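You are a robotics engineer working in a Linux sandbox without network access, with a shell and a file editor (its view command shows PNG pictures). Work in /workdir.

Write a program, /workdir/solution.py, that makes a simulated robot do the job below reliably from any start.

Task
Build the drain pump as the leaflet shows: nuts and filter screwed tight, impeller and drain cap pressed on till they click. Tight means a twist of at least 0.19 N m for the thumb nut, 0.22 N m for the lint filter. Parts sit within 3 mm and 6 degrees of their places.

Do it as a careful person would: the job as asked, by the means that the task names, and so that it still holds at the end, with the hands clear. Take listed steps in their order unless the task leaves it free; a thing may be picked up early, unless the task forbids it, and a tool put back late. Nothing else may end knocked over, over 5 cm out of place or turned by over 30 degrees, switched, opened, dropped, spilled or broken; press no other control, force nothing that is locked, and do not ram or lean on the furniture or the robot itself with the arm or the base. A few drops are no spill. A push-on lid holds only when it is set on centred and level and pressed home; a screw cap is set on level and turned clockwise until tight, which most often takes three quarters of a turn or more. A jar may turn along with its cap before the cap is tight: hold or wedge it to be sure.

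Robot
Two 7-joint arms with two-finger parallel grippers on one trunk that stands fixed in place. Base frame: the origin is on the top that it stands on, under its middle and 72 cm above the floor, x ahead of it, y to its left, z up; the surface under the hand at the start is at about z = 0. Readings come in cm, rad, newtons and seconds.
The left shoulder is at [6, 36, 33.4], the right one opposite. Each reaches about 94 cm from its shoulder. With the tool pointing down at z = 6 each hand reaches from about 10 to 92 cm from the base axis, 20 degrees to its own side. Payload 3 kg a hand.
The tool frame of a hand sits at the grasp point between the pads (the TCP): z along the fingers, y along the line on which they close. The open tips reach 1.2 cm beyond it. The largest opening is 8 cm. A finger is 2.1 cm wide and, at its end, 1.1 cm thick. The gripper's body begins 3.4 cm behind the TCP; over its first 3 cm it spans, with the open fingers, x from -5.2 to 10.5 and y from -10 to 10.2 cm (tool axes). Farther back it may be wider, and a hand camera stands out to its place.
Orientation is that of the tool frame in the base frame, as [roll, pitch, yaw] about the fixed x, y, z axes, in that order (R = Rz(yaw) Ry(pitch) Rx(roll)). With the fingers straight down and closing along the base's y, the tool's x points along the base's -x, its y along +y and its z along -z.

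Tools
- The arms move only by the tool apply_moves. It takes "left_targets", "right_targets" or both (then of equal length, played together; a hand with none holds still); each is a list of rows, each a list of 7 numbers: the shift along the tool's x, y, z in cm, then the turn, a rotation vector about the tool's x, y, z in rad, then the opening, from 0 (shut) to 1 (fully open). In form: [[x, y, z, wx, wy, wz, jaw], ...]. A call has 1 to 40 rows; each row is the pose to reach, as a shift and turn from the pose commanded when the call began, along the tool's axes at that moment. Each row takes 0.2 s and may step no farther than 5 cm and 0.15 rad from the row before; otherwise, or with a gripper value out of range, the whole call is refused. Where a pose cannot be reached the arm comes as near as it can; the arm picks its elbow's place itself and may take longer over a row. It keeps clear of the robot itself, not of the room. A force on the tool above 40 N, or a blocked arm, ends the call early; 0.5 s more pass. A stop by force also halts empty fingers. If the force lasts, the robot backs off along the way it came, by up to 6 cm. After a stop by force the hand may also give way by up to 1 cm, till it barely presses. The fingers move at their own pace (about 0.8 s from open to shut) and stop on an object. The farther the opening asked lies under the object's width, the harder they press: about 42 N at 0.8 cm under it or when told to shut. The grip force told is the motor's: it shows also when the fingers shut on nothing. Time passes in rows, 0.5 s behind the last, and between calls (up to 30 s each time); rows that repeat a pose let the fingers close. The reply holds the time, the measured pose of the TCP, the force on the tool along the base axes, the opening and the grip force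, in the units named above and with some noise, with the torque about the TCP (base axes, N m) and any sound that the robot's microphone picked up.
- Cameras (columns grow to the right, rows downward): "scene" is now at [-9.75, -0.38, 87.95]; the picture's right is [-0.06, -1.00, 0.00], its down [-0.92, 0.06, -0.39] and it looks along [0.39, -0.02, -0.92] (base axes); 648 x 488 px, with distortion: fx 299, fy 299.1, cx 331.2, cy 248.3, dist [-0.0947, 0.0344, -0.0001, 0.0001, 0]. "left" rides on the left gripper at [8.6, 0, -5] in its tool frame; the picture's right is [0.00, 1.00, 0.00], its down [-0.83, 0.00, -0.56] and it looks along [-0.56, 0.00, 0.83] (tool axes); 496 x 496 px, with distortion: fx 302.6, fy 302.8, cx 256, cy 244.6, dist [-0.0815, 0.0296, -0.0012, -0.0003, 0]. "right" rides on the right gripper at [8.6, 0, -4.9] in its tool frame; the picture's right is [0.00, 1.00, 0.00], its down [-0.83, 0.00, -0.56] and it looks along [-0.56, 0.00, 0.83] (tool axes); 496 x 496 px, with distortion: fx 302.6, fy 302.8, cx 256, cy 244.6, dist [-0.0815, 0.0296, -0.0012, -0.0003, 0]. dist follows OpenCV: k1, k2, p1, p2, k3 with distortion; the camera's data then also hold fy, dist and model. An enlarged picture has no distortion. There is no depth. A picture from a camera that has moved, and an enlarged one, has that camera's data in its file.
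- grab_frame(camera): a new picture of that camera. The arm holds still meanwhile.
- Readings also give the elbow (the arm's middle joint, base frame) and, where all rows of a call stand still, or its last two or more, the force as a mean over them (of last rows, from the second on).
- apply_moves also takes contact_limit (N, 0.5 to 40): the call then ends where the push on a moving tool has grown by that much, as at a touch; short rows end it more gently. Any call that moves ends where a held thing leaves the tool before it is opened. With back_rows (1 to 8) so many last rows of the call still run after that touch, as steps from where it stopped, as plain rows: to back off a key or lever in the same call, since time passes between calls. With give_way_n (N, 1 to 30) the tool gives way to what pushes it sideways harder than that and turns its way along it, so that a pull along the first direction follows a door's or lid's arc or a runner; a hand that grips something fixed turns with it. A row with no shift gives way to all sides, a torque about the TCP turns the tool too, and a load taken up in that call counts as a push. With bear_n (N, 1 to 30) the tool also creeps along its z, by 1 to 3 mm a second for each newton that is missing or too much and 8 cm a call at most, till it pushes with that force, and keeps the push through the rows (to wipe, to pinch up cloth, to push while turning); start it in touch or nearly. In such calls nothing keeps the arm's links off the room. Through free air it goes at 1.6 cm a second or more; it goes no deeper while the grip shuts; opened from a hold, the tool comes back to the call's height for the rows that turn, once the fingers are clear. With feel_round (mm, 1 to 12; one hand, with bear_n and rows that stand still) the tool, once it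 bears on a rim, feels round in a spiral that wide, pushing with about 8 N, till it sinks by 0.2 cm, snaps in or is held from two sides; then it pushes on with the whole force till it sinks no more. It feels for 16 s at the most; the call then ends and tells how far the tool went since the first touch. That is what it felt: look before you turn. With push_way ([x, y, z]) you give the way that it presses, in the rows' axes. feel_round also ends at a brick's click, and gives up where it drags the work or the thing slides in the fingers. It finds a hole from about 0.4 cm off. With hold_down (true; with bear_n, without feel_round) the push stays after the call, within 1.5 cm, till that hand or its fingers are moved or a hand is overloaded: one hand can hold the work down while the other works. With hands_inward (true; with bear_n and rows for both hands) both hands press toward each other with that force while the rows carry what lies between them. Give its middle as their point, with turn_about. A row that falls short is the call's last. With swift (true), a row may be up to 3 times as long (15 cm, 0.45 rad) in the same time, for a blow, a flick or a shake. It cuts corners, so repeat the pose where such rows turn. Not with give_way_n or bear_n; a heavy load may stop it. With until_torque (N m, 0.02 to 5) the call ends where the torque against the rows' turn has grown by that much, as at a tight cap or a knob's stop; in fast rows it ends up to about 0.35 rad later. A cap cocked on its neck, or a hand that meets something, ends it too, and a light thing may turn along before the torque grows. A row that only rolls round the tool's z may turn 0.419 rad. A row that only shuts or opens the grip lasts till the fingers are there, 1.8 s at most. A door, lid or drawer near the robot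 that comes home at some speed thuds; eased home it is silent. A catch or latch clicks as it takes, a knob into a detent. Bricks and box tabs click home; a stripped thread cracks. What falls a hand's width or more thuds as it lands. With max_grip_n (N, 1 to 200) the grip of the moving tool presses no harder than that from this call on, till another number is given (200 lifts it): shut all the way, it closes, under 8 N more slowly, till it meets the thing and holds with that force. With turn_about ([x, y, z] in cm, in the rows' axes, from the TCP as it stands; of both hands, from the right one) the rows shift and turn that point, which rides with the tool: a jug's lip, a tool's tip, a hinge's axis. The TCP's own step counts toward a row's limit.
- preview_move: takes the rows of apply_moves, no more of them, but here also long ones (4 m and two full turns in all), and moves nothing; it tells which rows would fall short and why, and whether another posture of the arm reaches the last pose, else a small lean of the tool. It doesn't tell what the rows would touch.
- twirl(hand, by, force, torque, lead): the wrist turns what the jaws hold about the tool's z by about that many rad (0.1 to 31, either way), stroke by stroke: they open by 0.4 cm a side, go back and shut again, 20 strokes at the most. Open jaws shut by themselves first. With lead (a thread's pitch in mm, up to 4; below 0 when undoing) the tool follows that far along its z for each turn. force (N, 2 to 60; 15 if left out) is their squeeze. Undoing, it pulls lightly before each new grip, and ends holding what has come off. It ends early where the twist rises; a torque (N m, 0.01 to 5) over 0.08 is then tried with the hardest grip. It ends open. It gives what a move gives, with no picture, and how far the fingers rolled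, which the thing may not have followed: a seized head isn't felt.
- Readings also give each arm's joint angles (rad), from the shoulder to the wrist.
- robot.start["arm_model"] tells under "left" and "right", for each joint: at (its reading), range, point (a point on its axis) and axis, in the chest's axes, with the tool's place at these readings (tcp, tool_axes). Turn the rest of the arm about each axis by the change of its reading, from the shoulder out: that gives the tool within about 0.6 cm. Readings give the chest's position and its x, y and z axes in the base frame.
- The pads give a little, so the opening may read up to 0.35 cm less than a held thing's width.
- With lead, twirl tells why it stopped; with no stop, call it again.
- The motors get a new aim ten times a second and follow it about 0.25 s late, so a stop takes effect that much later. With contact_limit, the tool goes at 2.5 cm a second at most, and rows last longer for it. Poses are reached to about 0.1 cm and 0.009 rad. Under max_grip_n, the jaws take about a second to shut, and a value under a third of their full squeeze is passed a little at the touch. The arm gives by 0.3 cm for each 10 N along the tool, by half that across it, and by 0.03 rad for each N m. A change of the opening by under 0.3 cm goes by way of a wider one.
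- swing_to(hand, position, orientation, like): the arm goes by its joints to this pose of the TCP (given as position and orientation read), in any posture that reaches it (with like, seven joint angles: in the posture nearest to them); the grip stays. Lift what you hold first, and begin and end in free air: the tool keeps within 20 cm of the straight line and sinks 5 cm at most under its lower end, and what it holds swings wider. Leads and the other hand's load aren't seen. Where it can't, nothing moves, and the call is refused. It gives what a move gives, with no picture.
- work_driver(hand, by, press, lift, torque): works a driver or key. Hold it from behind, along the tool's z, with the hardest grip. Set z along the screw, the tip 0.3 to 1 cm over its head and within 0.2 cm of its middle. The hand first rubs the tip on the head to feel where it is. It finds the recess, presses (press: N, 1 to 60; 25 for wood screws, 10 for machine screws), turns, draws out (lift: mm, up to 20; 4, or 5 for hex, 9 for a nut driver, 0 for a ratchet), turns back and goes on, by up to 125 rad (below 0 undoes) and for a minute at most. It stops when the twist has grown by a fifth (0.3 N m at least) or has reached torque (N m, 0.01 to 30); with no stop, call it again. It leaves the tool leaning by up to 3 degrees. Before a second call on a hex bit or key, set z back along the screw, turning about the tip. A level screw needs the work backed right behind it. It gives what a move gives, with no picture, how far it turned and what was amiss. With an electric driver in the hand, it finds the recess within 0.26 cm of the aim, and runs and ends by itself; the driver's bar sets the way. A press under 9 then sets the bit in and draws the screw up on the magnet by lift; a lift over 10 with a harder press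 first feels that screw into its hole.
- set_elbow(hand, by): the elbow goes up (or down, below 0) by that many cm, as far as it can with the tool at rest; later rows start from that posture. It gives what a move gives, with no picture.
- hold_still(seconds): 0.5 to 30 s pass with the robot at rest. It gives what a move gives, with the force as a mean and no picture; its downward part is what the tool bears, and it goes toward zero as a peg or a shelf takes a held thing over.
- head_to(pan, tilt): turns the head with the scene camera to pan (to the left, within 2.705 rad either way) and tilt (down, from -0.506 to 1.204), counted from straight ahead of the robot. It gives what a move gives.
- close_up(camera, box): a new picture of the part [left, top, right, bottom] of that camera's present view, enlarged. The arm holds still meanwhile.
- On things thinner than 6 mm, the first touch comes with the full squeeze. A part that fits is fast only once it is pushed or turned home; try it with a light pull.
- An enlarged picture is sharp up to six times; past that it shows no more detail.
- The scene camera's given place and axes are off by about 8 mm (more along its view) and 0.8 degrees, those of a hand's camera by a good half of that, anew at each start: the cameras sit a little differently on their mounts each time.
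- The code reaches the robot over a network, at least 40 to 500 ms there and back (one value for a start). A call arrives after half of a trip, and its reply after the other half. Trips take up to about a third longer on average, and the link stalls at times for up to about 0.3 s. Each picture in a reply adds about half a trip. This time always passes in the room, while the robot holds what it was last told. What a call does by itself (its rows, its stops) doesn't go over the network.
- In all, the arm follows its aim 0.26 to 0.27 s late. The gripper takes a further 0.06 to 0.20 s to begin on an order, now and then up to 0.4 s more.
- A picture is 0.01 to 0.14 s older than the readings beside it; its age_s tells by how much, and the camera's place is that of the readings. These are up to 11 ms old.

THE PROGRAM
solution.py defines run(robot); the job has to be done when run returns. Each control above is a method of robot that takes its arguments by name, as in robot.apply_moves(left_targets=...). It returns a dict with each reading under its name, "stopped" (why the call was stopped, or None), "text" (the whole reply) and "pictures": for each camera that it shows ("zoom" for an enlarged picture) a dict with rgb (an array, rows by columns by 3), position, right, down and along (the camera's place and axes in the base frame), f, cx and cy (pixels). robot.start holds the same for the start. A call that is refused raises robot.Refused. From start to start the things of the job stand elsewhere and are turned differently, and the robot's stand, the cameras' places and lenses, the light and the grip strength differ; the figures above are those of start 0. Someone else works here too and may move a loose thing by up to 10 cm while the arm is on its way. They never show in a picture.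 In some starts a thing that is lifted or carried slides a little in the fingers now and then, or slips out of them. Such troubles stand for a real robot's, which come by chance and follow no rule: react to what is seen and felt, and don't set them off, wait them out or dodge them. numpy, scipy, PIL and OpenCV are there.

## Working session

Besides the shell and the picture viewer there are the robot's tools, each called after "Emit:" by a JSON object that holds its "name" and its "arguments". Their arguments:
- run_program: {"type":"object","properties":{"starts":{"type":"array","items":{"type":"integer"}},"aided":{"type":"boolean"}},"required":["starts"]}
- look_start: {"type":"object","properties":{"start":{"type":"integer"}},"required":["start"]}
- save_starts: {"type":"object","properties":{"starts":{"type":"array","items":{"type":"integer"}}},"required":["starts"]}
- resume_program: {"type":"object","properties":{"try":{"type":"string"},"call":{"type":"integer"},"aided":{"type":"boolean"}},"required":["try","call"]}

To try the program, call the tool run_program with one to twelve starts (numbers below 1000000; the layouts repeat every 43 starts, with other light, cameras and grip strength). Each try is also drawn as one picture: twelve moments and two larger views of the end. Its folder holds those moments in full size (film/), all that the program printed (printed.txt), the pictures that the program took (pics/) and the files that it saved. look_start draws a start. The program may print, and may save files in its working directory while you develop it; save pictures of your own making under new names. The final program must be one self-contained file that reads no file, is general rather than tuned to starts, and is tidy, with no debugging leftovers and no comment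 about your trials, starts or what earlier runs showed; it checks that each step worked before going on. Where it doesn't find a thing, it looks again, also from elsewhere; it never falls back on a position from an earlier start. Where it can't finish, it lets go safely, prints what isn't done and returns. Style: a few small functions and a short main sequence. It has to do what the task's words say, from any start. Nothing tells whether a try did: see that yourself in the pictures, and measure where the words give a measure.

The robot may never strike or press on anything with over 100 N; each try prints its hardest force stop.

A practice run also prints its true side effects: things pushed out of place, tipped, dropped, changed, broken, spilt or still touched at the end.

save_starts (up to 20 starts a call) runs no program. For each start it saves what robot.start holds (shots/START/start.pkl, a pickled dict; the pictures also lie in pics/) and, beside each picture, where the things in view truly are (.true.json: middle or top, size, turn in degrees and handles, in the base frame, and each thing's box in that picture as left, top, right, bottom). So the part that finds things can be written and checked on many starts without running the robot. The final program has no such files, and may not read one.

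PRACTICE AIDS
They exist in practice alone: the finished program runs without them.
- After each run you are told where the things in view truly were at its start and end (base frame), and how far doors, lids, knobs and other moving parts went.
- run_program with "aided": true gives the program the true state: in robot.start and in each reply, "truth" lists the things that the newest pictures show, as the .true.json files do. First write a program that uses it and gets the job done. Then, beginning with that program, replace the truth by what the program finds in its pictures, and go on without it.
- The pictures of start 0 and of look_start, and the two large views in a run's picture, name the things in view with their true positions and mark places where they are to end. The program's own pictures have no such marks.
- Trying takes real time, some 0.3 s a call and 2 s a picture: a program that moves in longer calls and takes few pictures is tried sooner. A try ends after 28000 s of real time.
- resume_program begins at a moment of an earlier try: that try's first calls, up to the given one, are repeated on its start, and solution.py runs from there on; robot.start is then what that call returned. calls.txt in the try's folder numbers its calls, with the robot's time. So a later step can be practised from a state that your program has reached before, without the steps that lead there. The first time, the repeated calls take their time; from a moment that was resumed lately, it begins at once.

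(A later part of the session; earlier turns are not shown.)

```bash
cd /workdir && cat src/a_base.py src/b_shapes.py src/c_arm.py src/d_room.py
```

```text
"""Builds the drain pump as its leaflet shows.  Lengths are in cm, poses are 4 x 4 matrices."""
from copy import copy
from dataclasses import dataclass
from itertools import product

import cv2
import numpy as np
from scipy import ndimage, optimize
from scipy.spatial.transform import Rotation

UP = np.array([0., 0., 1.])
PITCHES = (-28, 48)           # how far the hand can lean while its fingertips are at the table


class Trouble(Exception):
    """A step did not work out."""


# ---------------------------------------------------------------- poses

def pose(position=(0, 0, 0), rotvec=(0, 0, 0)):
    matrix = np.eye(4)
    matrix[:3, :3] = Rotation.from_rotvec(np.array(rotvec, float)).as_matrix()
    matrix[:3, 3] = position
    return matrix


def shift(x=0., y=0., z=0.):
    return pose((x, y, z))


def spin(degrees):
    return pose(rotvec=(0, 0, np.radians(degrees)))


def tip(degrees):
    return pose(rotvec=(0, np.radians(degrees), 0))


def hand_down(yaw, pitch=0):
    """Fingers down, the camera's side toward yaw; a positive pitch raises the camera."""
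    return spin(yaw) @ pose(rotvec=(np.pi, 0, 0)) @ tip(pitch)


def inv(matrix):
    return np.linalg.inv(matrix)


def carry(matrix, points):
    return points @ np.swapaxes(matrix[..., :3, :3], -1, -2) + matrix[..., None, :3, 3]


def rotvec(matrix):
    return Rotation.from_matrix(matrix[..., :3, :3]).as_rotvec()


def norm(vectors):
    return np.linalg.norm(vectors, axis=-1)


def unit(vectors):
    return vectors / (norm(vectors)[..., None] + 1e-12)


def angle(a, b):
    return np.degrees(np.arccos(np.clip(unit(np.asarray(a)) @ unit(np.asarray(b)), -1, 1)))


def heading(vector):
    return np.degrees(np.arctan2(vector[1], vector[0]))


# ---------------------------------------------------------------- shapes

class Body:
    """What all solids have: a place, a box around them, and points on their skin."""

    def moved(self, matrix):
        body = copy(self)
        body.place, body.skin = matrix @ self.place, carry(matrix, self.skin)
        return body

    def crossing(self, points, eye):
        """The rays from the points to the eye, and where they enter and leave the box."""
        local = carry(inv(self.place), np.vstack([points, eye]))
        start, way = local[:-1], unit(local[-1] - local[:-1]) + 1e-9
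        ends = (self.low + .015 - start) / way, (self.high - .015 - start) / way
        return start, way, np.minimum(*ends).max(1).clip(.05), np.maximum(*ends).min(1).clip(None, norm(eye - points))


class Turned(Body):
    """A body of revolution, given by its closed outline of (radius, height) corners."""
    GRAIN = .01

    def __init__(self, outline, place=np.eye(4), smooth=()):
        self.outline, self.place = np.array(outline, float), place
        (radius, top), foot = self.outline.max(0), self.outline[:, 1].min()
        self.low, self.high = np.array([-radius, -radius, foot]), np.array([radius, radius, top])
        self.corner = np.array([0, foot]) - 3 * self.GRAIN
        cells = np.round((self.outline - self.corner) / self.GRAIN).astype(np.int32)
        section = cv2.fillPoly(np.zeros(cells.max(0)[::-1] + 4, np.uint8), [cells], 1)
        section[:, :3] = section[:, 3:4]
        self.section = cv2.erode(section, np.ones((5, 5))) > 0
        self.rims = [self.circle(*corner) for index, corner in enumerate(self.outline)
                     if corner[0] > 0 and index not in smooth]
        self.sides = list(zip(self.outline, np.roll(self.outline, -1, 0)))
        self.skin = carry(place, np.vstack([self.circle(*corner)[:, 0] for a, b in self.sides
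                                            for corner in np.linspace(a, b, int(norm(b - a) / .3) + 2)]))

    @staticmethod
    def circle(radius, height):
        around = np.linspace(0, 2 * np.pi, int(12 + 16 * radius), endpoint=False)
        cos, sin, flat = np.cos(around), np.sin(around), 0 * around
        return np.stack([np.c_[radius * cos, radius * sin, flat + height], np.c_[-sin, cos, flat]], 1)

    def edges(self, eye):
        """Points and directions of the rims, and of the flanks as seen from the eye."""
        x, y, z = carry(inv(self.place), eye[None])[0]
        found = list(self.rims)
        for (r0, z0), (r1, z1) in self.sides:
            if z1 - z0 > .25 and r0 > 0:
                grazing = (r0 + (r1 - r0) * (z - z0) / (z1 - z0)) / (np.hypot(x, y) + 1e-6)
                for side in (1, -1) if abs(grazing) < 1 else ():
                    around = np.arctan2(y, x) + side * np.arccos(grazing)
                    ends = [(r * np.cos(around), r * np.sin(around), h) for r, h in ((r0, z0), (r1, z1))]
                    found.append(line(*np.array(ends)))
        return placed(self.place, np.vstack(found))

    def hides(self, points, eye):
        start, way, enter, leave = self.crossing(points, eye)
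        hit = leave > enter
        along = enter[hit, None] + (leave - enter)[hit, None] * np.linspace(0, 1, 26) ** 1.5
        x, y, z = start[hit].T[..., None] + way[hit].T[..., None] * along
        hit[hit] = lookup(self.section, (z - self.corner[1]) / self.GRAIN, (np.hypot(x, y) - self.corner[0]) / self.GRAIN).any(1)
        return hit


class Block(Body):
    """A box between two corners."""

    def __init__(self, low, high, place=np.eye(4), step=.3):
        self.low, self.high, self.place = np.minimum(low, high), np.maximum(low, high), place
        corners = np.stack(np.meshgrid(*zip(self.low, self.high)), -1).reshape(-1, 3)
        self.lines = np.vstack([line(a, b) for a in corners for b in corners if (a < b).sum() == 1 > (a > b).sum()])
        ticks = [np.linspace(a, b, int((b - a) / step) + 2) for a, b in zip(self.low, self.high)]
        grid = np.stack(np.meshgrid(*ticks), -1).reshape(-1, 3)
        self.skin = carry(place, grid[((grid == self.low) | (grid == self.high)).any(1)])

    def edges(self, eye):
        return placed(self.place, self.lines)

    def hides(self, points, eye):
        _, _, enter, leave = self.crossing(points, eye)
        return leave > enter


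def line(start, end):
    count = int(min(norm(end - start) / .3, 24)) + 1
    points = start + (end - start) * ((np.arange(count) + .5) / count)[:, None]
    return np.stack([points, np.tile(unit(end - start), (count, 1))], 1)


def placed(matrix, edges):
    return np.stack([carry(matrix, edges[:, 0]), edges[:, 1] @ matrix[:3, :3].T], 1)


def lookup(table, row, column):
    return table[np.clip(row + .5, 0, len(table) - 1).astype(int), np.clip(column + .5, 0, table.shape[1] - 1).astype(int)]


def skin(shape):
    return np.vstack([body.skin for body in shape])


def moved(shape, matrix):
    return [body.moved(matrix) for body in shape]


def ball(centre, radius):
    heights = np.linspace(-1, 1, 400)
    around, girth = 2.4 * np.arange(400), np.sqrt(1 - heights ** 2)
    return centre + radius * np.c_[girth * np.cos(around), girth * np.sin(around), heights]


def pipe(azimuth, height, radius, length):
    return Turned([(radius - .22, 2.4), (radius, 2.4), (radius, length - .5), (radius + .1, length - .5),
                   (radius, length), (radius - .22, length)], shift(z=height) @ spin(azimuth) @ tip(90), (0, 1, 2))


def fingers(gap):
    return [Block((-.92, side * gap / 2, -.6), (.92, side * (gap / 2 + 1.45), 1.15)) for side in (1, -1)] + [
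        Block((-1.05, side * (gap / 2 + .3), -3.4), (1.05, side * (gap / 2 + 2.65), -.6)) for side in (1, -1)]


# Each shape has its z along its axis and its origin in the middle of its foot.
ROD, NIPPLE = 4.6, np.array([-3.31, -3.31, 3.35])
MOTOR = [Turned([(1.045, 3), (1.5, 3), (1.5, 5.4), (3.1, 5.4), (3.1, 6.2), (2.25, 6.2), (2.25, 6.95), (2.1, 7.1),
                 (1.85, 7.1), (1.85, 6.2), (1.16, 6.2), (1.045, 6.08)], smooth=(0, 1, 2, 3)),
         Block((-4.8, -8, 0), (7.2, 8, 1))] + [
    Turned([(0, 6.2), (.3, 6.2), (.3, 15.2), (.2, 15.32), (0, 15.32)], shift(y=y), (1,)) for y in (ROD, -ROD)]
COILS = [Block((2.8, -4.4, 1), (6.6, 4.4, 6)), Block((-2.4, -2.8, 1), (2.8, 2.8, 5.4)), Block((-.9, -5.4, 5.4), (.9, 5.4, 6.15))]
BOARD = [Block((-10.5, -31, -1), (14.5, 31, 0), step=.24)]
RAILS = [Block((x - 3.25, y + side - .3, 0), (x + 3.25, y + side + .3, .8), step=.2)
         for x, y in ((3, 21.5), (10.4, 25)) for side in (1.1, -1.1)]
CUP = [Turned([(1.05, 0), (1.5, 0), (1.5, 1), (1.05, 1)], shift(9.1, 12.45))]
LEAFLET = [Block((0, -21, 0), (.1, 21, 28.2), shift(-9.65) @ tip(20), .24)]
ROTOR = [Turned([(0, 0), (.79, 0), (.96, .17), (.96, 3.22), (.37, 3.22), (.37, 6.93), (.29, 7.01), (0, 7.01)])]
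BEARING = [Turned([(.55, 0), (.89, 0), (.99, .1), (.99, .6), (1.4, .6), (1.4, 1.6), (.44, 1.6), (.44, .13)])]
SEAL = [Turned([(.53, 0), (1.02, 0), (1.1, .08), (1.1, .83), (1.02, .91), (.53, .91), (.445, .83), (.445, .08)])]
IMPELLER = [Turned([(.5, 0), (1.9, 0), (1.9, .2), (.85, .25), (.85, 1.6), (.6, 1.9), (0, 1.9), (0, 1.5), (.4, 1.5), (.4, .1)],
                   smooth=(3, 4, 8))] + [Block((.85, -.1, .2), (1.87, .1, 1.3), spin(a)) for a in (0, 90, 180, 270)]
RING = [Turned([(2.35, 0), (2.9, 0), (2.9, .4), (2.35, .4)])]
HOUSING = [Turned([(2.3, 0), (2.9, 0), (2.9, 7.5), (2.25, 7.5), (2.25, 7.97), (2.1, 8.12), (2.02, 8.12), (1.9, 8), (1.9, 6.8),
                   (2.3, 6.8)], smooth=(6, 7, 8, 9)),
           pipe(132, 4.03, 1.45, 5.66), pipe(9.6, 2.38, 1.05, 5.25),
           Turned([(0, -1.4), (.48, -1.4), (.48, -.25), (.7, -.25), (.7, 0), (.48, 0), (.48, .9), (.38, 1), (0, 1)],
                  pose(NIPPLE), (1,))] + [
    body for side in (1, -1) for body in (Block((-1, side * 2.7, 6.7), (1, side * 5.6, 7.48)),
                                          Turned([(.38, 7.49), (.39, 7.5)], shift(y=side * ROD), (1,)))]
NUT = [Turned([(.34, 0), (.74, 0), (.74, 1.2), (1.21, 1.2), (1.21, 2.4), (.34, 2.4)])]
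FILTER = [Turned([(0, 0), (1.85, 0), (1.85, 3.69), (2.9, 3.69), (2.9, 4.6), (2.75, 4.75), (0, 4.75)]),
          Block((-2.17, -.57, 4.75), (2.17, .57, 7.17))]
CAP = [Turned([(.53, 0), (.89, 0), (.89, 1.7), (.72, 2), (0, 2), (0, 1.5), (.5, 1.5)], smooth=(2, 6))]

# The right hand without its fingers, in the tool frame; the left one is its mirror image.
HAND = np.vstack([ball((0, 5.45, -7.95), 5.65), ball((0, -5.4, -8.25), 5.25)] + [Block(*corners, step=.9).skin for corners in (
    ((-3.15, -10.2, -10), (3.15, 10.2, -3.4)), ((-5.2, -1.6, -8.5), (-3, 1.6, -4.5)), ((3, -.7, -10), (8.5, .7, -7.4)))] + [
    Block((-1.15, -1.15, -2.45), (1.15, 1.15, 0), shift(8.6, 0, -5) @ tip(-34), .9).skin])


# ---------------------------------------------------------------- arms

class Arm:
    """One arm: its readings, its kinematics and its moves."""

    def __init__(self, robot, side):
        self.robot, self.side = robot, side
        model = robot.start["arm_model"][side]
        chest = np.array(robot.start["chest position"])
        self.rest, self.limits = np.array(model["at"]), np.array(model["range"])
        self.pivots, self.axes = np.array(model["point"]) + chest, unit(np.array(model["axis"]))
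        self.screws = np.zeros((7, 4, 4))
        self.screws[:, :3, :3] = np.cross(np.eye(3), self.axes[:, None])
        self.screws[:, :3, 3] = np.cross(self.pivots, self.axes)
        self.rest_tool = pose(model["tcp"] + chest, rotvec(np.array(model["tool_axes"]).T))
        self.outward = 1 if side == "left" else -1
        self.opening = 8.
        self.read(robot.start)

    def read(self, reply):
        self.tool = pose(reply[self.side + "_position"])
        self.tool[:3, :3] = Rotation.from_euler("xyz", reply[self.side + "_orientation"]).as_matrix()
        self.joints = np.array(reply[self.side + "_joint angles"])
        self.gap = reply[self.side + "_finger_gap"]
        return reply

    def chain(self, joints):
        """Tool poses, pivots and axes for an array of postures."""
        frame, frames = np.eye(4), []
        for screw, turn in zip(self.screws, (joints - self.rest).T[..., None, None]):
            frame = frame @ (np.eye(4) + np.sin(turn) * screw + (1 - np.cos(turn)) * (screw @ screw))
            frames.append(frame)
        frames = np.stack(frames, 1)
        axes = frames[..., :3, :3] @ self.axes[..., None]
        return frame @ self.rest_tool, carry(frames, self.pivots[:, None])[:, :, 0], axes[..., 0]

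    def solve(self, tools, like=None, swivel=0.):
        """Postures for an array of tool poses, elbow up or like some given ones, and which the arm can take."""
        joints = np.zeros((len(tools), 7)) + ([0, .2, swivel, 2, 0, 1.1, -.8] if like is None else like)
        if like is None:
            away = tools[:, :3, 3] - 20 * tools[:, :3, 2] - self.pivots[0]
            joints[:, 0] = np.arctan2(away[:, 1], away[:, 0]) * self.axes[0, 2] - swivel
            joints[:, 6] += (rotvec(tools @ inv(self.chain(joints)[0])) * self.chain(joints)[2][:, 6]).sum(1)
        wanted, stiffness = joints.copy(), np.array([0, 0, 8, 0, 4, 0, 0])
        for ease in np.r_[[1.] * 10, .1, .01, .001, .001]:
            now, pivots, axes = self.chain(joints)
            error = np.c_[tools[:, :3, 3] - now[:, :3, 3], 30 * rotvec(tools @ inv(now))]
            slope = np.concatenate([np.cross(axes, now[:, None, :3, 3] - pivots), 30 * axes], 2)
            pull = slope @ error[..., None] + (ease * stiffness * (wanted - joints))[..., None]
            step = np.linalg.solve(slope @ slope.transpose(0, 2, 1) + np.diag(1 + ease * stiffness), pull)[..., 0]
            joints += np.clip(step, -.4, .4)
        low, high = self.limits.T + np.outer([1, -1], [.08] * 6 + [.2 if like is None else .03])
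        if like is None:
            joints[:, 6] = (joints[:, 6] - low[6]) % (2 * np.pi) + low[6]
        return joints, ((joints > low) & (joints < high)).all(1) & (joints[:, 3] > .65) & (norm(error) < .3)

    def swing(self, tool, joints):
        """Goes by the joints, in pieces that are short enough to keep to the planned way."""
        postures = np.linspace(self.joints, joints, int(abs(joints - self.joints)[:4].max()) + 2)[1:]
        for goal, posture in zip([*self.chain(postures)[0][:-1], tool], postures):
            try:
                reply = self.read(self.robot.swing_to(
                    hand=self.side, position=goal[:3, 3].tolist(), like=posture.tolist(),
                    orientation=Rotation.from_matrix(goal[:3, :3]).as_euler("xyz").tolist()))
            except self.robot.Refused:
                reply = self.go(goal)
            if reply["stopped"]:
                break
        return reply

    def go(self, tool, step=3., hold=0, opening=None, **options):
        """A straight move of the tool, from where it is measured to be."""
        self.opening = self.opening if opening is None else min(opening, 8)
        way = inv(self.tool) @ tool
        way = np.r_[way[:3, 3], rotvec(way)]
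        count = int(max(norm(way[:3]) / step, norm(way[3:]) / .12)) + 1
        parts = np.minimum(np.arange(1, count + hold + 1) / count, 1)[:40]
        rows = [[*(way * part).tolist(), self.opening / 8] for part in parts]
        return self.read(self.robot.apply_moves(**{self.side + "_targets": rows}, **options))


# ---------------------------------------------------------------- keeping clear

class Room:
    """A height map of everything that an arm must not touch."""
    CELL, CORNER, SIZE = .25, np.array([-20, -100]), (440, 800)

    def __init__(self, clouds, wall):
        self.heights = np.zeros(self.SIZE, np.float32)
        self.heights[int((wall - self.CORNER[0]) / self.CELL):] = 99
        points = np.vstack(clouds)
        cells = np.clip((points[:, :2] - self.CORNER) / self.CELL + .5, 0, np.subtract(self.SIZE, 1)).astype(int)
        np.maximum.at(self.heights, tuple(cells.T), points[:, 2])
        self.widened = {}

    def above(self, points, margin):
        """How far the points are over whatever stands within the margin of them."""
        if margin not in self.widened:
            size = 2 * round(margin / self.CELL) + 1
            kernel = cv2.getStructuringElement(cv2.MORPH_ELLIPSE if margin < 3 else cv2.MORPH_RECT, (size, size))
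            self.widened[margin] = cv2.dilate(self.heights, kernel)
        cells = (points[..., :2] - self.CORNER) / self.CELL
        return points[..., 2] - lookup(self.widened[margin], cells[..., 0], cells[..., 1])

    def headroom(self, arm, joints, margin=1., held=np.zeros((0, 3))):
        """For each posture, how far the hand's body, what it holds and the links are over the map."""
        tools, pivots, _ = arm.chain(joints)
        hand = carry(tools, np.vstack([HAND * [1, -arm.outward, 1], held]))
        forearm = np.linspace(pivots[:, 3], pivots[:, 5], 7, axis=1)
        links = np.concatenate([forearm, carry(tools, np.array([[0, 0, -15], [0, 0, -21]]))], 1)
        return np.minimum(self.above(hand, margin).min(1), self.above(links, 5.5).min(1) - 6)


def column(x, y, radius, height):
    grid = np.mgrid[-radius:radius:.25, -radius:radius:.25].reshape(2, -1).T
    grid = grid[norm(grid) <= radius]
    return np.c_[grid + (x, y), np.full(len(grid), height)]


def route(arm, room, tool, joints, load):
    """The lowest way to a pose: straight up, by the joints across, straight down.  None if there is none."""
    heights = np.arange(0, 46, 3)
    ends = np.array([shift(z=max(0, height - end[2, 3])) @ end for height in heights for end in (arm.tool, tool)])
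    postures, possible = arm.solve(ends, np.tile([arm.joints, joints], (len(heights), 1)))
    here = 2 * np.flatnonzero(heights <= arm.tool[2, 3])
    postures[here], possible[here] = arm.joints, True
    for margin, air in (2., 2.5), (1., .7):
        for up, over in np.arange(len(ends)).reshape(-1, 2):
            if possible[up] and possible[over]:
                if room.headroom(arm, np.linspace(postures[up], postures[over], 30), margin, load).min() > air:
                    return ends[up], ends[over], postures[over]
```

```bash
cd /workdir && cat src/e_sight.py src/f_parts.py src/g_cell.py
```

```text
# ---------------------------------------------------------------- seeing

class Camera:
    """A camera, with the error of its mount as far as that is known."""

    def __init__(self, robot, name, arm=None):
        self.robot, self.name, self.arm, self.error = robot, name, arm, np.eye(4)
        self.lens = robot.start["pictures"][name]
        self.mount = inv(arm.tool) @ picture_pose(self.lens) if arm else picture_pose(self.lens)

    def look(self, point, radius):
        """An enlarged picture of what lies within the radius of a point."""
        lens, size = self.lens, np.array(self.lens["rgb"].shape[1::-1])
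        local = carry(inv(self.arm.tool @ self.mount if self.arm else self.mount), np.array([point]))[0]
        ray = local[:2] / local[2]
        middle = ray * (1 + lens["dist"][0] * min(ray @ ray, 1)) * lens["f"] + (lens["cx"], lens["cy"])
        half = size / 2 * np.clip(2 * radius * lens["f"] / local[2] / size.min(), 1 / 6, 1)
        middle = np.clip(middle, half, size - half)
        reply = self.robot.close_up(camera=self.name, box=np.r_[middle - half, middle + half].astype(int).tolist())
        return View(reply["pictures"]["zoom"], self)


def picture_pose(picture):
    return pose(picture["position"], rotvec(np.column_stack([picture[key] for key in ("right", "down", "along")])))


class View:
    """A picture, the place it was taken from, and the fingers that show in it."""

    def __init__(self, picture, camera):
        self.camera, self.told = camera, picture_pose(picture)
        self.f, self.middle = picture["f"], np.array([picture["cx"], picture["cy"]])
        self.rgb = cv2.GaussianBlur(picture["rgb"].astype(np.float32), (0, 0), 1.)
        self.tone = 16 * np.sqrt(self.rgb + 4)
        self.size = np.array(self.rgb.shape[1::-1])
        self.screens = moved(fingers(camera.arm.gap), camera.arm.tool) if camera.arm else []

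    @property
    def place(self):
        return self.told @ self.camera.error

    def pixels(self, points):
        local = carry(inv(self.place), points)
        return local[..., :2] / local[..., 2:] * self.f + self.middle

    def ground(self, pixels, height):
        """Where the rays through some pixels meet a level plane."""
        rays = np.insert((pixels - self.middle) / self.f, 2, 1, axis=-1) @ self.place[:3, :3].T
        return self.place[:3, 3] + rays * (height - self.place[2, 3]) / rays[..., 2:]

    def outline(self, shape, place, others=()):
        """The edges of a shape that show: their points in its frame, their pixels and their normals."""
        eye = self.place[:3, 3]
        edges = np.vstack([body.edges(carry(inv(place), eye[None])[0]) for body in shape])
        points, pixels = carry(place, edges[:, 0]), self.pixels(carry(place, edges[:, 0]))
        shown = ((pixels > 3) & (pixels < self.size - 4)).all(1)
        for body in shape:
            shown[shown] = ~body.hides(edges[shown, 0], carry(inv(place), eye[None])[0])
        for body in [*others, *self.screens]:
            shown[shown] = ~body.hides(points[shown], eye)
        along = unit(self.pixels(carry(place, edges[:, 0] + .01 * edges[:, 1])) - pixels)
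        return edges[shown, 0], pixels[shown], along[shown, ::-1] * (1, -1)

    def steps(self, pixels, normals, reach):
        """How far along each normal the nearest good edge lies, and how strong it is."""
        ticks = np.arange(-np.ceil(reach) - 1, np.ceil(reach) + 1.1, .5)
        spots = pixels[:, None] + normals[:, None] * ticks[:, None]
        profile = sum(cv2.remap(self.tone, (spots + side * normals[:, None, ::-1] * (1, -1)).astype(np.float32), None,
                                cv2.INTER_LINEAR, borderMode=cv2.BORDER_REPLICATE) for side in (-2, 0, 2)) / 3
        slope = norm(profile[:, 2:] - profile[:, :-2])
        left, here, right = slope[:, :-2], slope[:, 1:-1], slope[:, 2:]
        merit = ((here > left) & (here >= right)) * np.minimum(here, 12) * np.exp(-(ticks[2:-2] / reach) ** 2)
        best = np.arange(len(pixels)), merit.argmax(1)
        offset = ticks[2:-2][best[1]] + (left - right)[best] / np.minimum(4 * (left + right - 2 * here)[best], -1e-6)
        return np.clip(offset, -reach - 1, reach + 1), np.where(merit[best] > 0, here[best], 0)

    def grain(self, scale, low, high):
        """The edge direction in a window, as its doubled angle, at a scale of so many cells a pixel."""
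        frame = np.array([[scale, 0, -low[0] * scale], [0, scale, -low[1] * scale]])
        window = cv2.warpAffine(cv2.GaussianBlur(self.tone, (0, 0), .4 / scale), frame,
                                tuple(((high - low) * scale).astype(int)), borderMode=cv2.BORDER_REPLICATE)
        slope = cv2.Sobel(window, -1, 1, 0, scale=.25) + 1j * cv2.Sobel(window, -1, 0, 1, scale=.25)
        doubled = (slope ** 2).sum(2) / ((abs(slope) ** 2).sum(2) + 30)
        return cv2.GaussianBlur(np.dstack([doubled.real, doubled.imag]).astype(np.float32), (0, 0), .8)


def match(view, shape, places, reach, others=()):
    """Slides the shape in each of some places over the picture; gives the places where it fits best first."""
    middle = skin(shape).mean(0)
    radius = norm(skin(shape) - middle).max()
    centres = carry(np.array(places), middle[None])[:, 0]
    per_cm = view.f / carry(inv(view.place), centres)[:, 2].mean()
    scale, spots = min(1, (9 + 20 / radius) / per_cm), view.pixels(centres)
    half, slide = int(1.3 * radius * per_cm * scale), int(reach * per_cm * scale) + 1
    low = spots.min(0) - (half + slide + 1) / scale
    grain = view.grain(scale, low, spots.max(0) + (half + slide + 3) / scale)
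    found = []
    for place, centre, spot in zip(places, centres, spots):
        _, pixels, normals = view.outline(shape, place, others)
        cell = np.round((spot - low) * scale).astype(int)
        cells = np.clip(np.round((pixels - low) * scale).astype(int) - cell + half, 0, 2 * half)
        pattern = np.zeros((2 * half + 1, 2 * half + 1, 2), np.float32)
        pattern[cells[:, 1], cells[:, 0]] = np.c_[normals[:, 0] ** 2 - normals[:, 1] ** 2, 2 * normals.prod(1)]
        x, y = cell - half - slide
        window = grain[y:y + 2 * (half + slide) + 1, x:x + 2 * (half + slide) + 1]
        _, score, _, best = cv2.minMaxLoc(cv2.matchTemplate(window, pattern, cv2.TM_CCORR))
        moved = view.ground(spot + (np.array(best) - slide) / scale, centre[2]) - centre
        found.append((score / (norm(pattern).sum() + 20), pose(moved) @ place))
    return [place for _, place in sorted(found, key=lambda entry: -entry[0])]


def refine(views, shape, place, play, others=(), reach=.25, camera=None, axes=np.eye(4)):
    """Fits the shape's edges to the pictures; gives its place and the share of its edges that were seen.

    play: how far it may be off along and about the axes.  With a camera, its mount is fitted too.
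    """
    play = np.r_[play, [.5, .5, .8, .012, .012, .012] if camera else []] + 1e-9
    start, error, middle = place, camera and camera.error, carry(place, skin(shape).mean(0)[None])[0]
    frame = pose(middle, rotvec(axes))

    def apply(change):
        if camera:
            camera.error = error @ pose(change[6:9], change[9:])
        return frame @ pose(change[:3], change[3:6]) @ inv(frame) @ start

    def misses(change, seen):
        trial = apply(change)
        return np.concatenate([((view.pixels(carry(trial, points)) - pixels) * normals).sum(1) / span
                               for view, points, pixels, normals, span in seen])

    change = np.zeros(len(play))
    for within in reach * np.array([1, .7, .5, .35, .25, .2]):
        place, seen, strength = apply(change), [], []
        for view in views:
            points, pixels, normals = view.outline(shape, place, others)
            span = max(1.5, within * view.f / norm(view.place[:3, 3] - middle))
            if len(points) > 12:
                offsets, strong = view.steps(pixels, normals, span)
                seen.append((view, points, pixels + normals * offsets[:, None], normals, span))
                strength.append(np.clip((strong - 1) / 4, 0, 1))
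        if not seen:
            return start, 0.
        miss, strength = misses(change, seen), np.concatenate(strength)
        slope = np.array([misses(change + 1e-4 * step, seen) - miss for step in np.eye(len(play))]).T * 1e4
        step = 0 * change
        for _ in range(6):
            weight = strength / (1 + (4 * (miss + slope @ step)) ** 2)
            normal = slope.T @ (slope * weight[:, None]) + np.diag(play ** -2)
            step = -np.linalg.solve(normal, slope.T @ (weight * miss) + change / play ** 2)
        change = change + step
    return apply(change), (strength / (1 + (2 * (miss + slope @ step)) ** 4)).mean()


def calibrate(views, motor):
    """Finds the motor, and the error of the camera's mount, from pictures of it taken from several sides."""
    camera, others = views[0].camera, moved(COILS, motor)
    rough = [match(view, MOTOR, [motor @ spin(yaw) for yaw in range(-6, 7, 2)], 3, others)[0] for view in views]
    marks = np.array([[0, 0, 7], [0, ROD, 15], [0, -ROD, 15], [7, 8, 1], [7, -8, 1], [-5, 8, 1], [-5, -8, 1]])
    aims = [view.pixels(carry(refine([view], MOTOR, place, [1, 1, 1, .02, .02, .03], moved(COILS, place), reach=.5)[0], marks))
            for view, place in zip(views, rough)]

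    def misses(x):
        camera.error = pose(x[3:6], x[6:])
        place = shift(*x[:2]) @ motor @ spin(x[2])
        return np.concatenate([(view.pixels(carry(place, marks)) - aim).ravel() for view, aim in zip(views, aims)] + [
            x[3:] / [.2, .2, .3, .005, .005, .005]])

    best = optimize.least_squares(misses, np.zeros(9), loss="soft_l1").x
    misses(best)
    motor = shift(*best[:2]) @ motor @ spin(best[2])
    return refine(views, MOTOR, motor, [.3, .3, .05, .002, .002, .02], moved(COILS, motor), .3, camera)



# ---------------------------------------------------------------- the parts

@dataclass(eq=False)
class Part:
    name: str
    shape: list
    colour: tuple
    girth: tuple              # from which height to which it is widest, and how wide
    hold: np.ndarray          # the tool's pose on it when it goes in
    width: float              # the fingers' gap then
    seat: np.ndarray          # its place on the motor
    mouth: float              # how far over its seat it first meets the pump
    drop: float               # how far over its seat the rods make the hand let go of it
    yaws: tuple               # the headings over the motor at which the hand has room
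    period: int = 1           # the turn about its axis after which it is the same
    onto: list = None         # the shape of the part that guides it, if that is not the motor
    place: np.ndarray = None
    mounted: bool = False

    def __post_init__(self):
        self.skin = skin(self.shape)
        self.middle = np.array([0, 0, self.skin[:, 2].max() / 2])
        self.radius = norm(self.skin - self.middle).max()

    def centre(self, place=None):
        return carry(self.place if place is None else place, self.middle[None])[0]

    @property
    def tilt(self):
        return angle(self.place[:3, 2], UP)


def pinch(height, yaw=0, pitch=0, across=0.):
    """The tool's pose with its fingertips at a height on the part's axis."""
    return shift(z=height) @ hand_down(yaw, pitch) @ shift(-across, 0, -1.15)


def parts_in_order():
    between, around = (78, 102, 258, 282), tuple(range(0, 360, 15))
    return [
        Part("rotor", ROTOR, (45, 45, 48), (.2, 3.2, 1.92), pinch(6.1), .74, shift(z=2.2), 4.2, 1.55, between),
        Part("bearing", BEARING, (165, 120, 45), (.6, 1.6, 2.8), pinch(1.05, 0, -11, .45), 2.8, shift(z=5.6), 3.6, 2.4, between, onto=ROTOR),
        Part("shaft seal", SEAL, (50, 90, 175), (0, .9, 2.2), pinch(.42, 0, -11, .45), 2.2, shift(z=7.2), 2., 1.3, between, onto=ROTOR),
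        Part("impeller", IMPELLER, (200, 165, 50), (0, 1.3, 3.8), pinch(.9, 45), 2.1, shift(z=8.1), 1.1, .7, between, 90, onto=ROTOR),
        Part("red seal", RING, (190, 55, 45), (0, .4, 5.8), pinch(0, 0, -11, .45), 5.8, shift(z=6.2), 3.8, 2.8, between),
        Part("housing", HOUSING, (135, 135, 135), (4, 7.5, 5.8), pinch(6.2, 90), 5.8, shift(z=6.6), 2., 0, (90, 270), 360),
        Part("left nut", NUT, (50, 50, 52), (1.2, 2.4, 2.45), pinch(1.35), 2.45, shift(0, ROD, 14.1), 1.22, 0, around),
        Part("right nut", NUT, (50, 50, 52), (1.2, 2.4, 2.45), pinch(1.35), 2.45, shift(0, -ROD, 14.1), 1.22, 0, around),
        Part("green seal", RING, (70, 150, 75), (0, .4, 5.8), pinch(-.1), 5.8, shift(z=14.1), .62, 0, between, onto=HOUSING),
        Part("filter", FILTER, (215, 210, 200), (3.7, 4.7, 5.8), pinch(5.9), 1.14, shift(z=11.03), 3.7, 0, around, 180, onto=HOUSING),
        Part("drain cap", CAP, (225, 100, 35), (0, 1.7, 1.8), pinch(.9, 0, 35, -.3), 1.8, shift(z=6.6) @ pose(NIPPLE), 1, 0,
             (20, 25, 30), onto=HOUSING)]


# ---------------------------------------------------------------- the workplace

class Cell:
    """The robot, and what is known of the things around it.  One arm works while the other is parked."""

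    def __init__(self, robot):
        self.robot, self.parts = robot, parts_in_order()
        self.arms = [Arm(robot, "left"), Arm(robot, "right")]
        self.cameras = {arm: Camera(robot, arm.side, arm) for arm in self.arms}
        self.scene = Camera(robot, "scene")
        self.motor = self.board = self.leaflet = self.arm = self.held = self.in_hand = None

    def pump(self, without=None):
        """The shape of what is built so far, in the motor's frame."""
        return MOTOR + [body for part in self.parts if part.mounted and part is not without
                        for body in moved(part.shape, part.seat)]

    def room(self, arm, without=None, pump=True):
        clouds = [carry(self.board, skin(BOARD + RAILS + CUP)), carry(self.leaflet, skin(LEAFLET)), column(0, 0, 4.5, 99),
                  column(6, 36 * arm.outward, 8.5, 42), column(6, -36 * arm.outward, 8.5, 99), column(12, -74 * arm.outward, 12, 99)]
        if pump:
            clouds.append(carry(self.motor, skin(self.pump() + COILS)))
        for part in self.parts:
            if part.place is not None and not part.mounted and part not in (without, self.held):
                clouds += [carry(shift(x, y) @ part.place, part.skin) for x in (-.2, .2) for y in (-.2, .2)]
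        return Room(clouds, wall=self.leaflet[0, 3] + 4)

    def load(self, gap):
        """The fingers and what they hold, as points in the tool frame."""
        return np.vstack([skin(fingers(gap))] + ([carry(self.in_hand, self.held.skin[::5])] if self.held else []))

    def check(self, reply):
        """Raises trouble if a move was cut short or the held part has slipped out."""
        if self.held and (self.arm.gap < .3 or "left the tool" in (reply["stopped"] or "")):
            part, self.held = self.held, None
            part.place = None
            raise Trouble(f"the {part.name} slipped out of the fingers")
        if reply["stopped"]:
            raise Trouble(reply["stopped"])

    def move(self, tool, **options):
        self.check(self.arm.go(tool, **options))

    def travel(self, arm, tools, costs=0., room=None, over=0.):
        """Takes the hand to a height over the handiest of some poses that it has room for, and tells which."""
        if arm is not self.arm:
            self.park()
            self.arm = arm
        room, load, tools = room or self.room(arm), self.load(arm.gap if self.held else arm.opening), np.array(tools)
        joints, fit = postures(arm, room, tools, load)
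        costs = costs + fit + .15 * norm(joints - arm.joints)
        for detour in None, ready(arm):
            if detour is not None:
                self.follow(route(arm, room, detour, arm.solve(detour[None])[0][0], load), detour)
            for index in np.argsort(costs)[:min(8, np.isfinite(costs).sum())]:
                if way := route(arm, room, shift(z=over) @ tools[index], joints[index], load):
                    self.follow(way, shift(z=over) @ tools[index])
                    return index
        raise Trouble(f"the {arm.side} arm finds no way there")

    def follow(self, way, tool):
        if not way:
            raise Trouble(f"the {self.arm.side} arm is hemmed in")
        up, over, joints = way
        if up[2, 3] > self.arm.tool[2, 3] + .1 or not self.held and abs(self.arm.gap - self.arm.opening) > .5:
            self.move(up)
        if abs(joints - self.arm.joints).max() > .3:
            self.check(self.arm.swing(over, joints))
        elif over[2, 3] > tool[2, 3] + .1:
            self.move(over)
        self.move(tool, hold=1)

    def clear_the_view(self):
        for arm in self.arms:
            self.arm = arm
            self.move(pose((42, arm.tool[1, 3], 40), rotvec(arm.tool)), step=4.5)
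            self.move(ready(arm), step=4.5)
            self.check(arm.swing(parked(arm), arm.solve(parked(arm)[None])[0][0]))
        self.arm = None

    def park(self):
        if self.arm:
            self.travel(self.arm, [parked(self.arm)])
        self.arm = None


def ready(arm):
    return shift(44, 36 * arm.outward, 38) @ hand_down(180)


def parked(arm):
    return shift(10, 76 * arm.outward, 38) @ hand_down(180 + 85 * arm.outward)


def postures(arm, room, tools, load):
    """Joint angles for some tool poses, and how tight each is; endless where the arm has no room or reach."""
    joints, tightness = np.zeros((len(tools), 7)), np.full(len(tools), np.inf)
    for swivel in 0, .6, -.6:
        todo = np.flatnonzero(np.isinf(tightness))
        if len(todo):
            joints[todo], possible = arm.solve(tools[todo], swivel=swivel)
            todo = todo[possible & (norm((arm.chain(joints[todo])[1][:, 5] - arm.pivots[0])[:, :2]) > 24)]
            for margin, air, cost in (1., -15, np.inf), (.25, .04, 3), (.5, .04, 1), (1., .04, .4), (2., .04, 0):
                if len(todo):
                    todo = todo[room.headroom(arm, joints[todo], margin, load) > air]
                    tightness[todo] = cost + abs(swivel) + .5 * (joints[todo, 5] < .2)
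    return joints, tightness
```

```bash
cd /workdir && cat src/h_find.py src/i_handle.py src/j_fit.py
```

```text
# ---------------------------------------------------------------- finding things

def look_from(cell, arm, point, distance, radius, yaw=None, pitches=(0, 20, -15, 40)):
    """A hand camera's picture of a point, with the camera's side toward yaw if it can be."""
    turns = np.array([(around, pitch) for pitch in pitches for around in range(0, 360, 15)])
    tools = [pose(point) @ hand_down(*turn) @ shift(z=-distance) for turn in turns]
    costs = abs(turns[:, 1] - pitches[0]) / 20 + (0 if yaw is None else abs((turns[:, 0] - yaw + 180) % 360 - 180) / 15)
    cell.travel(arm, tools, costs)
    return cell.cameras[arm].look(point, radius)


def calibrate_hand(cell, arm):
    point = cell.motor[:3, 3] + 7 * UP
    views = [look_from(cell, arm, point, 20, 11, yaw, (pitch, 10)) for yaw, pitch in ((90, 0), (180, 25), (270, 0))]
    cell.motor, score = calibrate(views, cell.motor)
    if score < .45:
        raise Trouble(f"the {arm.side} camera does not make out the motor")


def surroundings(cell, part):
    """The bodies near a part that may hide some of it."""
    near = [other for other in cell.parts if other is not part and other.place is not None and not other.mounted
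            and norm(other.centre() - part.centre()) < 5 + other.radius]
    pump = moved(cell.pump() + COILS, cell.motor) if norm(part.centre() - cell.motor[:3, 3]) < 20 else []
    return moved(BOARD, cell.board) + pump + [body for other in near for body in moved(other.shape, other.place)]


def resting(part, spot, floor, tilts):
    """The places in which a part may lie over a spot."""
    places = []
    for tilt in tilts:
        for azimuth in range(0, 360, 20) if tilt % 180 else [0]:
            for turn in range(0, part.period, 45 if tilt % 180 else 15):
                place = spin(azimuth) @ tip(tilt) @ spin(turn)
                place = shift(*(spot - part.centre(place))[:2]) @ place
                places.append(shift(z=floor - carry(place, part.skin)[:, 2].min()) @ place)
    return places


def locate(cell, part, views, reach):
    """Finds in the views how a part lies, within reach of where it is taken to be.  Tells how well it fits."""
    ground = Room([carry(cell.board, skin(BOARD + RAILS)), carry(cell.motor, skin(MOTOR[1:2]))], wall=89)
    spot, others, turn = part.centre(), surroundings(cell, part), .2 * (part.period > 1)
    floors = np.unique(np.round(-ground.above(column(*spot[:2], reach, 0), 0), 1))
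    fits = []
    for tilts in ((0,),) if part.shape is RING else ((0, 180), (25, 50, 75, 90, 110, 150)):
        for place in [best for tilt in tilts for floor in floors[[0, -1] if tilt % 180 == 0 else [len(floors) // 2]]
                      for best in match(views[0], part.shape, resting(part, spot, floor, [tilt]), reach, others)[:2]]:
            place, _ = refine(views[:1], part.shape, place, [.5, .5, .05, .15, .15, turn], others, .3)
            fits.append(refine(views, part.shape, place, [.5, .5, .3, .15, .15, turn], others, .3))
        place, score = max(fits, key=lambda fit: fit[1])
        if score > .72:
            break
    if angle(place[:3, 2], UP) > 90 and part.shape is SEAL:
        place = place @ pose(2 * part.middle) @ tip(180)
    if angle(place[:3, 2], UP) < 6:
        level = shift(*place[:2, 3]) @ spin(heading(place[:3, 0]))
        floor = -np.percentile(ground.above(carry(level, part.skin[part.skin[:, 2] < .01]), 0), 10)
        place, _ = refine(views, part.shape, shift(z=floor) @ level, [.5, .5, .01, 0, 0, turn], others, .3)
    part.place = place
    return score


# ---------------------------------------------------------------- picking up

@dataclass
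class Grip:
    arm: Arm
    tool: np.ndarray
    width: float
    final: bool               # whether the part can go in as it is held


def seatings(base, part, in_hand, height):
    """The tool poses that hold a part at a height over its seat, turned so that the hand has room."""
    seat, tool = base @ shift(z=height) @ part.seat, inv(in_hand)
    turns = [0] if part.period == 360 else np.array(part.yaws) - heading(tool[:3, 0])
    return np.array([seat @ spin(turn) @ tool for turn in turns])


def final_grips(cell, part, arm, place):
    """The tool poses on an upright part from which the arm can go on to put it in."""
    room, load = cell.room(arm, part, pump=False), skin(fingers(part.width))
    holds = [spin(turn) @ part.hold for turn in range(0, 360, np.clip(part.period, 10, 180))]
    usable = [np.isfinite(postures(arm, room, seatings(cell.motor, part, inv(hold), 5), load)[1]).any()
              for hold in holds[:2 if part.period == 360 else 1]]
    return [place @ hold for hold, use in zip(holds, usable * len(holds)) if use]


def cross_grips(part):
    """The tool poses that close level across a part however it lies, and what is bad about each."""
    low, high, width = part.girth
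    band = carry(part.place, np.linspace(low, high, 20)[:, None] * UP)
    lean = heading(part.place[:3, 2])
    for yaw in range(0, 360, 30) if part.tilt < 6 else (lean, lean + 180):
        for pitch, across, depth in product(np.linspace(*PITCHES, 9), (0, .45, -.45), (.3, .6, .9, 1.2)):
            tool = pose(band.mean(0)) @ hand_down(yaw, pitch) @ shift(-across, 0, -depth)
            x, _, z = carry(inv(tool), band).T
            touch = ((abs(x) < .8) & (abs(z - .3) < .78)).mean() * (high - low)
            x, y, z = carry(inv(tool) @ part.place, part.skin).T
            if touch > .38 and z.min() > -3.2 and abs(y[(abs(x) < 1.1) & (z < 1.2)]).max() < width / 2 + .15:
                righted = pitch + part.tilt * np.cos(np.radians(yaw - lean))
                left = abs(righted - np.clip(righted, *PITCHES))
                yield tool, left / 4 + (abs(pitch) + abs(righted)) / 80 + abs(across) + 2 * max(0, .8 - touch)


def plan_grip(cell, part):
    """The handiest grip on a part: one in which it can go in, or else one for setting it up elsewhere."""
    for final in (True, False) if part.tilt < 1 else (False,):
        plans, width = [], part.width if final else part.girth[2]
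        crossing = [] if final else list(cross_grips(part))
        for arm in cell.arms:
            choice = [(tool, 0) for tool in final_grips(cell, part, arm, part.place)] if final else crossing
            if choice:
                tools, costs = map(np.array, zip(*choice))
                joints, tightness = postures(arm, cell.room(arm, part), tools, skin(fingers(width + 1.2)))
                costs = costs + tightness + .15 * norm(joints - arm.joints) + 2 * (arm is not cell.arm)
                if np.isfinite(costs).any():
                    plans.append((costs.min(), Grip(arm, tools[costs.argmin()], width, final)))
        if plans:
            return min(plans, key=lambda plan: plan[0])[1]


def approach(cell, part):
    """Looks at a part from nearer and nearer; ends with the open fingers over it, and gives the grip."""
    grip = plan_grip(cell, part)
    arm = grip.arm
    views = [look_from(cell, arm, part.centre(), 15, part.radius + 3, heading(grip.tool[:3, 0]))]
    print('   far %.2f' % locate(cell, part, views, 2.5), part.centre(), part.tilt)
    for _ in range(3):
        grip = plan_grip(cell, part)
        if not grip:
            raise Trouble(f"there is no room for the fingers at the {part.name}")
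        grip.arm.opening, seen = grip.width + 1.2, part.place
        rise = carry(part.place, part.skin)[:, 2].max() + 3 - grip.tool[2, 3]
        cell.travel(grip.arm, [grip.tool], room=cell.room(grip.arm, part), over=rise)
        views.append(cell.cameras[grip.arm].look(part.centre(), part.radius + 1.5))
        print('   near %.2f' % locate(cell, part, views, 1.), part.centre(), part.tilt, grip.final)
        if angle(seen[:3, 2], part.place[:3, 2]) < 5 and norm(part.centre(seen) - part.centre()) < .3:
            turn = part.place @ inv(seen) if part.period > 1 and part.tilt < 1 else pose(part.centre() - part.centre(seen))
            return Grip(grip.arm, turn @ grip.tool, grip.width, grip.final)
    raise Trouble(f"the {part.name} does not show clearly")


def take(cell, part, grip):
    arm = grip.arm
    cell.move(shift(z=.8) @ grip.tool, contact_limit=8)
    cell.move(grip.tool, hold=1, contact_limit=8)
    settle(cell, grip.tool, .08)
    arm.go(arm.tool, opening=0)
    print('   gap', arm.gap, grip.width)
    cell.held, cell.in_hand = part, inv(arm.tool) @ part.place
    cell.in_hand[1, 3] -= carry(cell.in_hand, part.middle[None])[0, 1]
    cell.move(shift(z=3) @ arm.tool, step=1.5)


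def let_go(cell, rise=3., widen=1.):
    arm, cell.held = cell.arm, None
    arm.go(arm.tool, opening=arm.gap + widen)
    cell.move(shift(z=rise) @ arm.tool, hold=1)


def free_spots(cell, part):
    """Level spots with room around them, the best first."""
    room, spots = cell.room(cell.arm, part), np.mgrid[16:52:2, -44:45:2, 0:1].reshape(3, -1).T.astype(float)
    local = carry(inv(cell.board), spots)
    edge = np.maximum(abs(local[:, 0] - 2) - 12.5, abs(local[:, 1]) - 31)
    spots[:, 2] = (edge < 0) * cell.board[2, 3]
    free = sum(room.above(spots, margin) > -low for margin, low in ((4, .2), (6, 1.2), (6, 3.5), (9, 3.5), (12, 3.5)))
    costs = .05 * norm(spots - part.centre()) + .05 * norm(spots - cell.motor[:3, 3]) - free
    fitting = (abs(edge) > part.radius + 1) & (room.above(spots, round(part.radius + 2.5)) > -.2)
    return spots[fitting][np.argsort(costs[fitting])]


def set_up(cell, part):
    """Puts the held part down on a free spot, as upright as the hand can turn it."""
    arm, axis = cell.arm, cell.in_hand[:3, 2]
    pitch = np.clip(np.degrees(np.arctan2(axis[0], -axis[2])), *PITCHES)
    room, load = cell.room(arm), cell.load(arm.gap + 1)
    for spot in free_spots(cell, part)[:60:3]:
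        tools = [hand_down(yaw, pitch) for yaw in range(0, 360, 15)]
        tools = np.array([pose(spot - [*part.centre(tool @ cell.in_hand)[:2], carry(tool, load)[:, 2].min() - .1]) @ tool
                          for tool in tools])
        tightness = postures(arm, room, tools, load)[1]
        if tightness.min() < 2 and any(np.isfinite(postures(other, cell.room(other), np.array(grips), load[:0])[1]).any()
                                       for other in cell.arms if (grips := final_grips(cell, part, other, pose(spot)))):
            tool = tools[cell.travel(arm, tools, room=room, over=2.5)]
            arm.go(shift(z=-.1) @ tool, step=.5, hold=1, contact_limit=3)
            part.place = arm.tool @ cell.in_hand
            return let_go(cell, 4)
    raise Trouble(f"there is no free spot for the {part.name}")


def pick_up(cell, part):
    """Takes a part in the grip in which it goes in, setting it up on a free spot first where that is needed."""
    for _ in range(6):
        grip = approach(cell, part)
        take(cell, part, grip)
        if grip.final:
            return
        set_up(cell, part)
    raise Trouble(f"the {part.name} does not stand up")


def settle(cell, tool, within=.045):
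    """Takes out what friction has left of a move."""
    arm = cell.arm
    for _ in range(5):
        error = inv(arm.tool) @ tool
        if norm(error[:3, 3]) < within and norm(rotvec(error)) < .012:
            break
        cell.move(arm.tool @ pose(.6 * error[:3, 3], .6 * rotvec(error)), hold=1)


# ---------------------------------------------------------------- putting in

def sight_held(cell):
    """Measures how the part sits between the fingers, for it may have slid."""
    part, tool, before = cell.held, cell.arm.tool, cell.in_hand
    view = cell.cameras[cell.arm].look(part.centre(tool @ before), part.radius + 1)
    place, score = refine([view], part.shape, tool @ before, [.3, .1, .3, .03, .15, .1 * (part.period > 1)], axes=tool)
    cell.in_hand = inv(tool) @ place
    slid = part.centre(cell.in_hand) - part.centre(before)
    print('   held %.2f' % score, slid, np.degrees(rotvec(cell.in_hand @ inv(before))))
    if norm(slid) < .2:
        cell.in_hand = pose(-slid * [.5, 0, .5]) @ cell.in_hand


def sight_pump(cell, views, part):
    """Measures where the motor is, and gives the motor's place as the part's guide would have it."""
    before = cell.motor
    cell.motor, score = refine(views, cell.pump(), cell.motor, [.3, .3, .01, 0, 0, .03], moved(COILS, cell.motor))
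    print('   motor %.2f' % score, cell.motor[:3, 3] - before[:3, 3], '%.2f' % heading(cell.motor[:3, 0]))
    for guide in cell.parts:
        if guide.shape is part.onto:
            others = moved(cell.pump(without=guide), cell.motor)
            place, score = refine(views, guide.shape, cell.motor @ guide.seat, [.15, .15, .01, 0, 0, .02 * (guide.period > 1)], others)
            print('   guide %.2f' % score, (inv(cell.motor) @ place)[:3, 3])
            return place @ inv(guide.seat)
    return cell.motor


def line_up(cell, part):
    """Brings the held part to just over where it goes in.  Gives the tool's pose for the part on its seat."""
    camera, top = cell.cameras[cell.arm], skin(cell.pump())[:, 2].max() + 1.5 - part.seat[2, 3]
    way = cell.travel(cell.arm, seatings(cell.motor, part, cell.in_hand, max(top, part.mouth + 4)))
    sight_held(cell)
    views, base = [], cell.motor
    for height, radius in (part.mouth + 1.5, 9), (part.mouth + .3, 5):
        views.append(camera.look((base @ part.seat)[:3, 3] + min(part.mouth, 2) * UP, radius))
        views[-1].screens += moved(part.shape, cell.arm.tool @ cell.in_hand)
        base = sight_pump(cell, views, part)
        tool = seatings(base, part, cell.in_hand, height)[way]
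        cell.move(tool, step=2, hold=1)
    settle(cell, tool)
    return shift(z=-height) @ tool


def bear(cell, force, rows=3, **options):
    """Presses straight down with a force."""
    arm = cell.arm
    return arm.read(cell.robot.apply_moves(**{arm.side + "_targets": [[0] * 6 + [arm.opening / 8]] * rows},
                                           bear_n=force, push_way=(-arm.tool[2, :3]).tolist(), **options))
```

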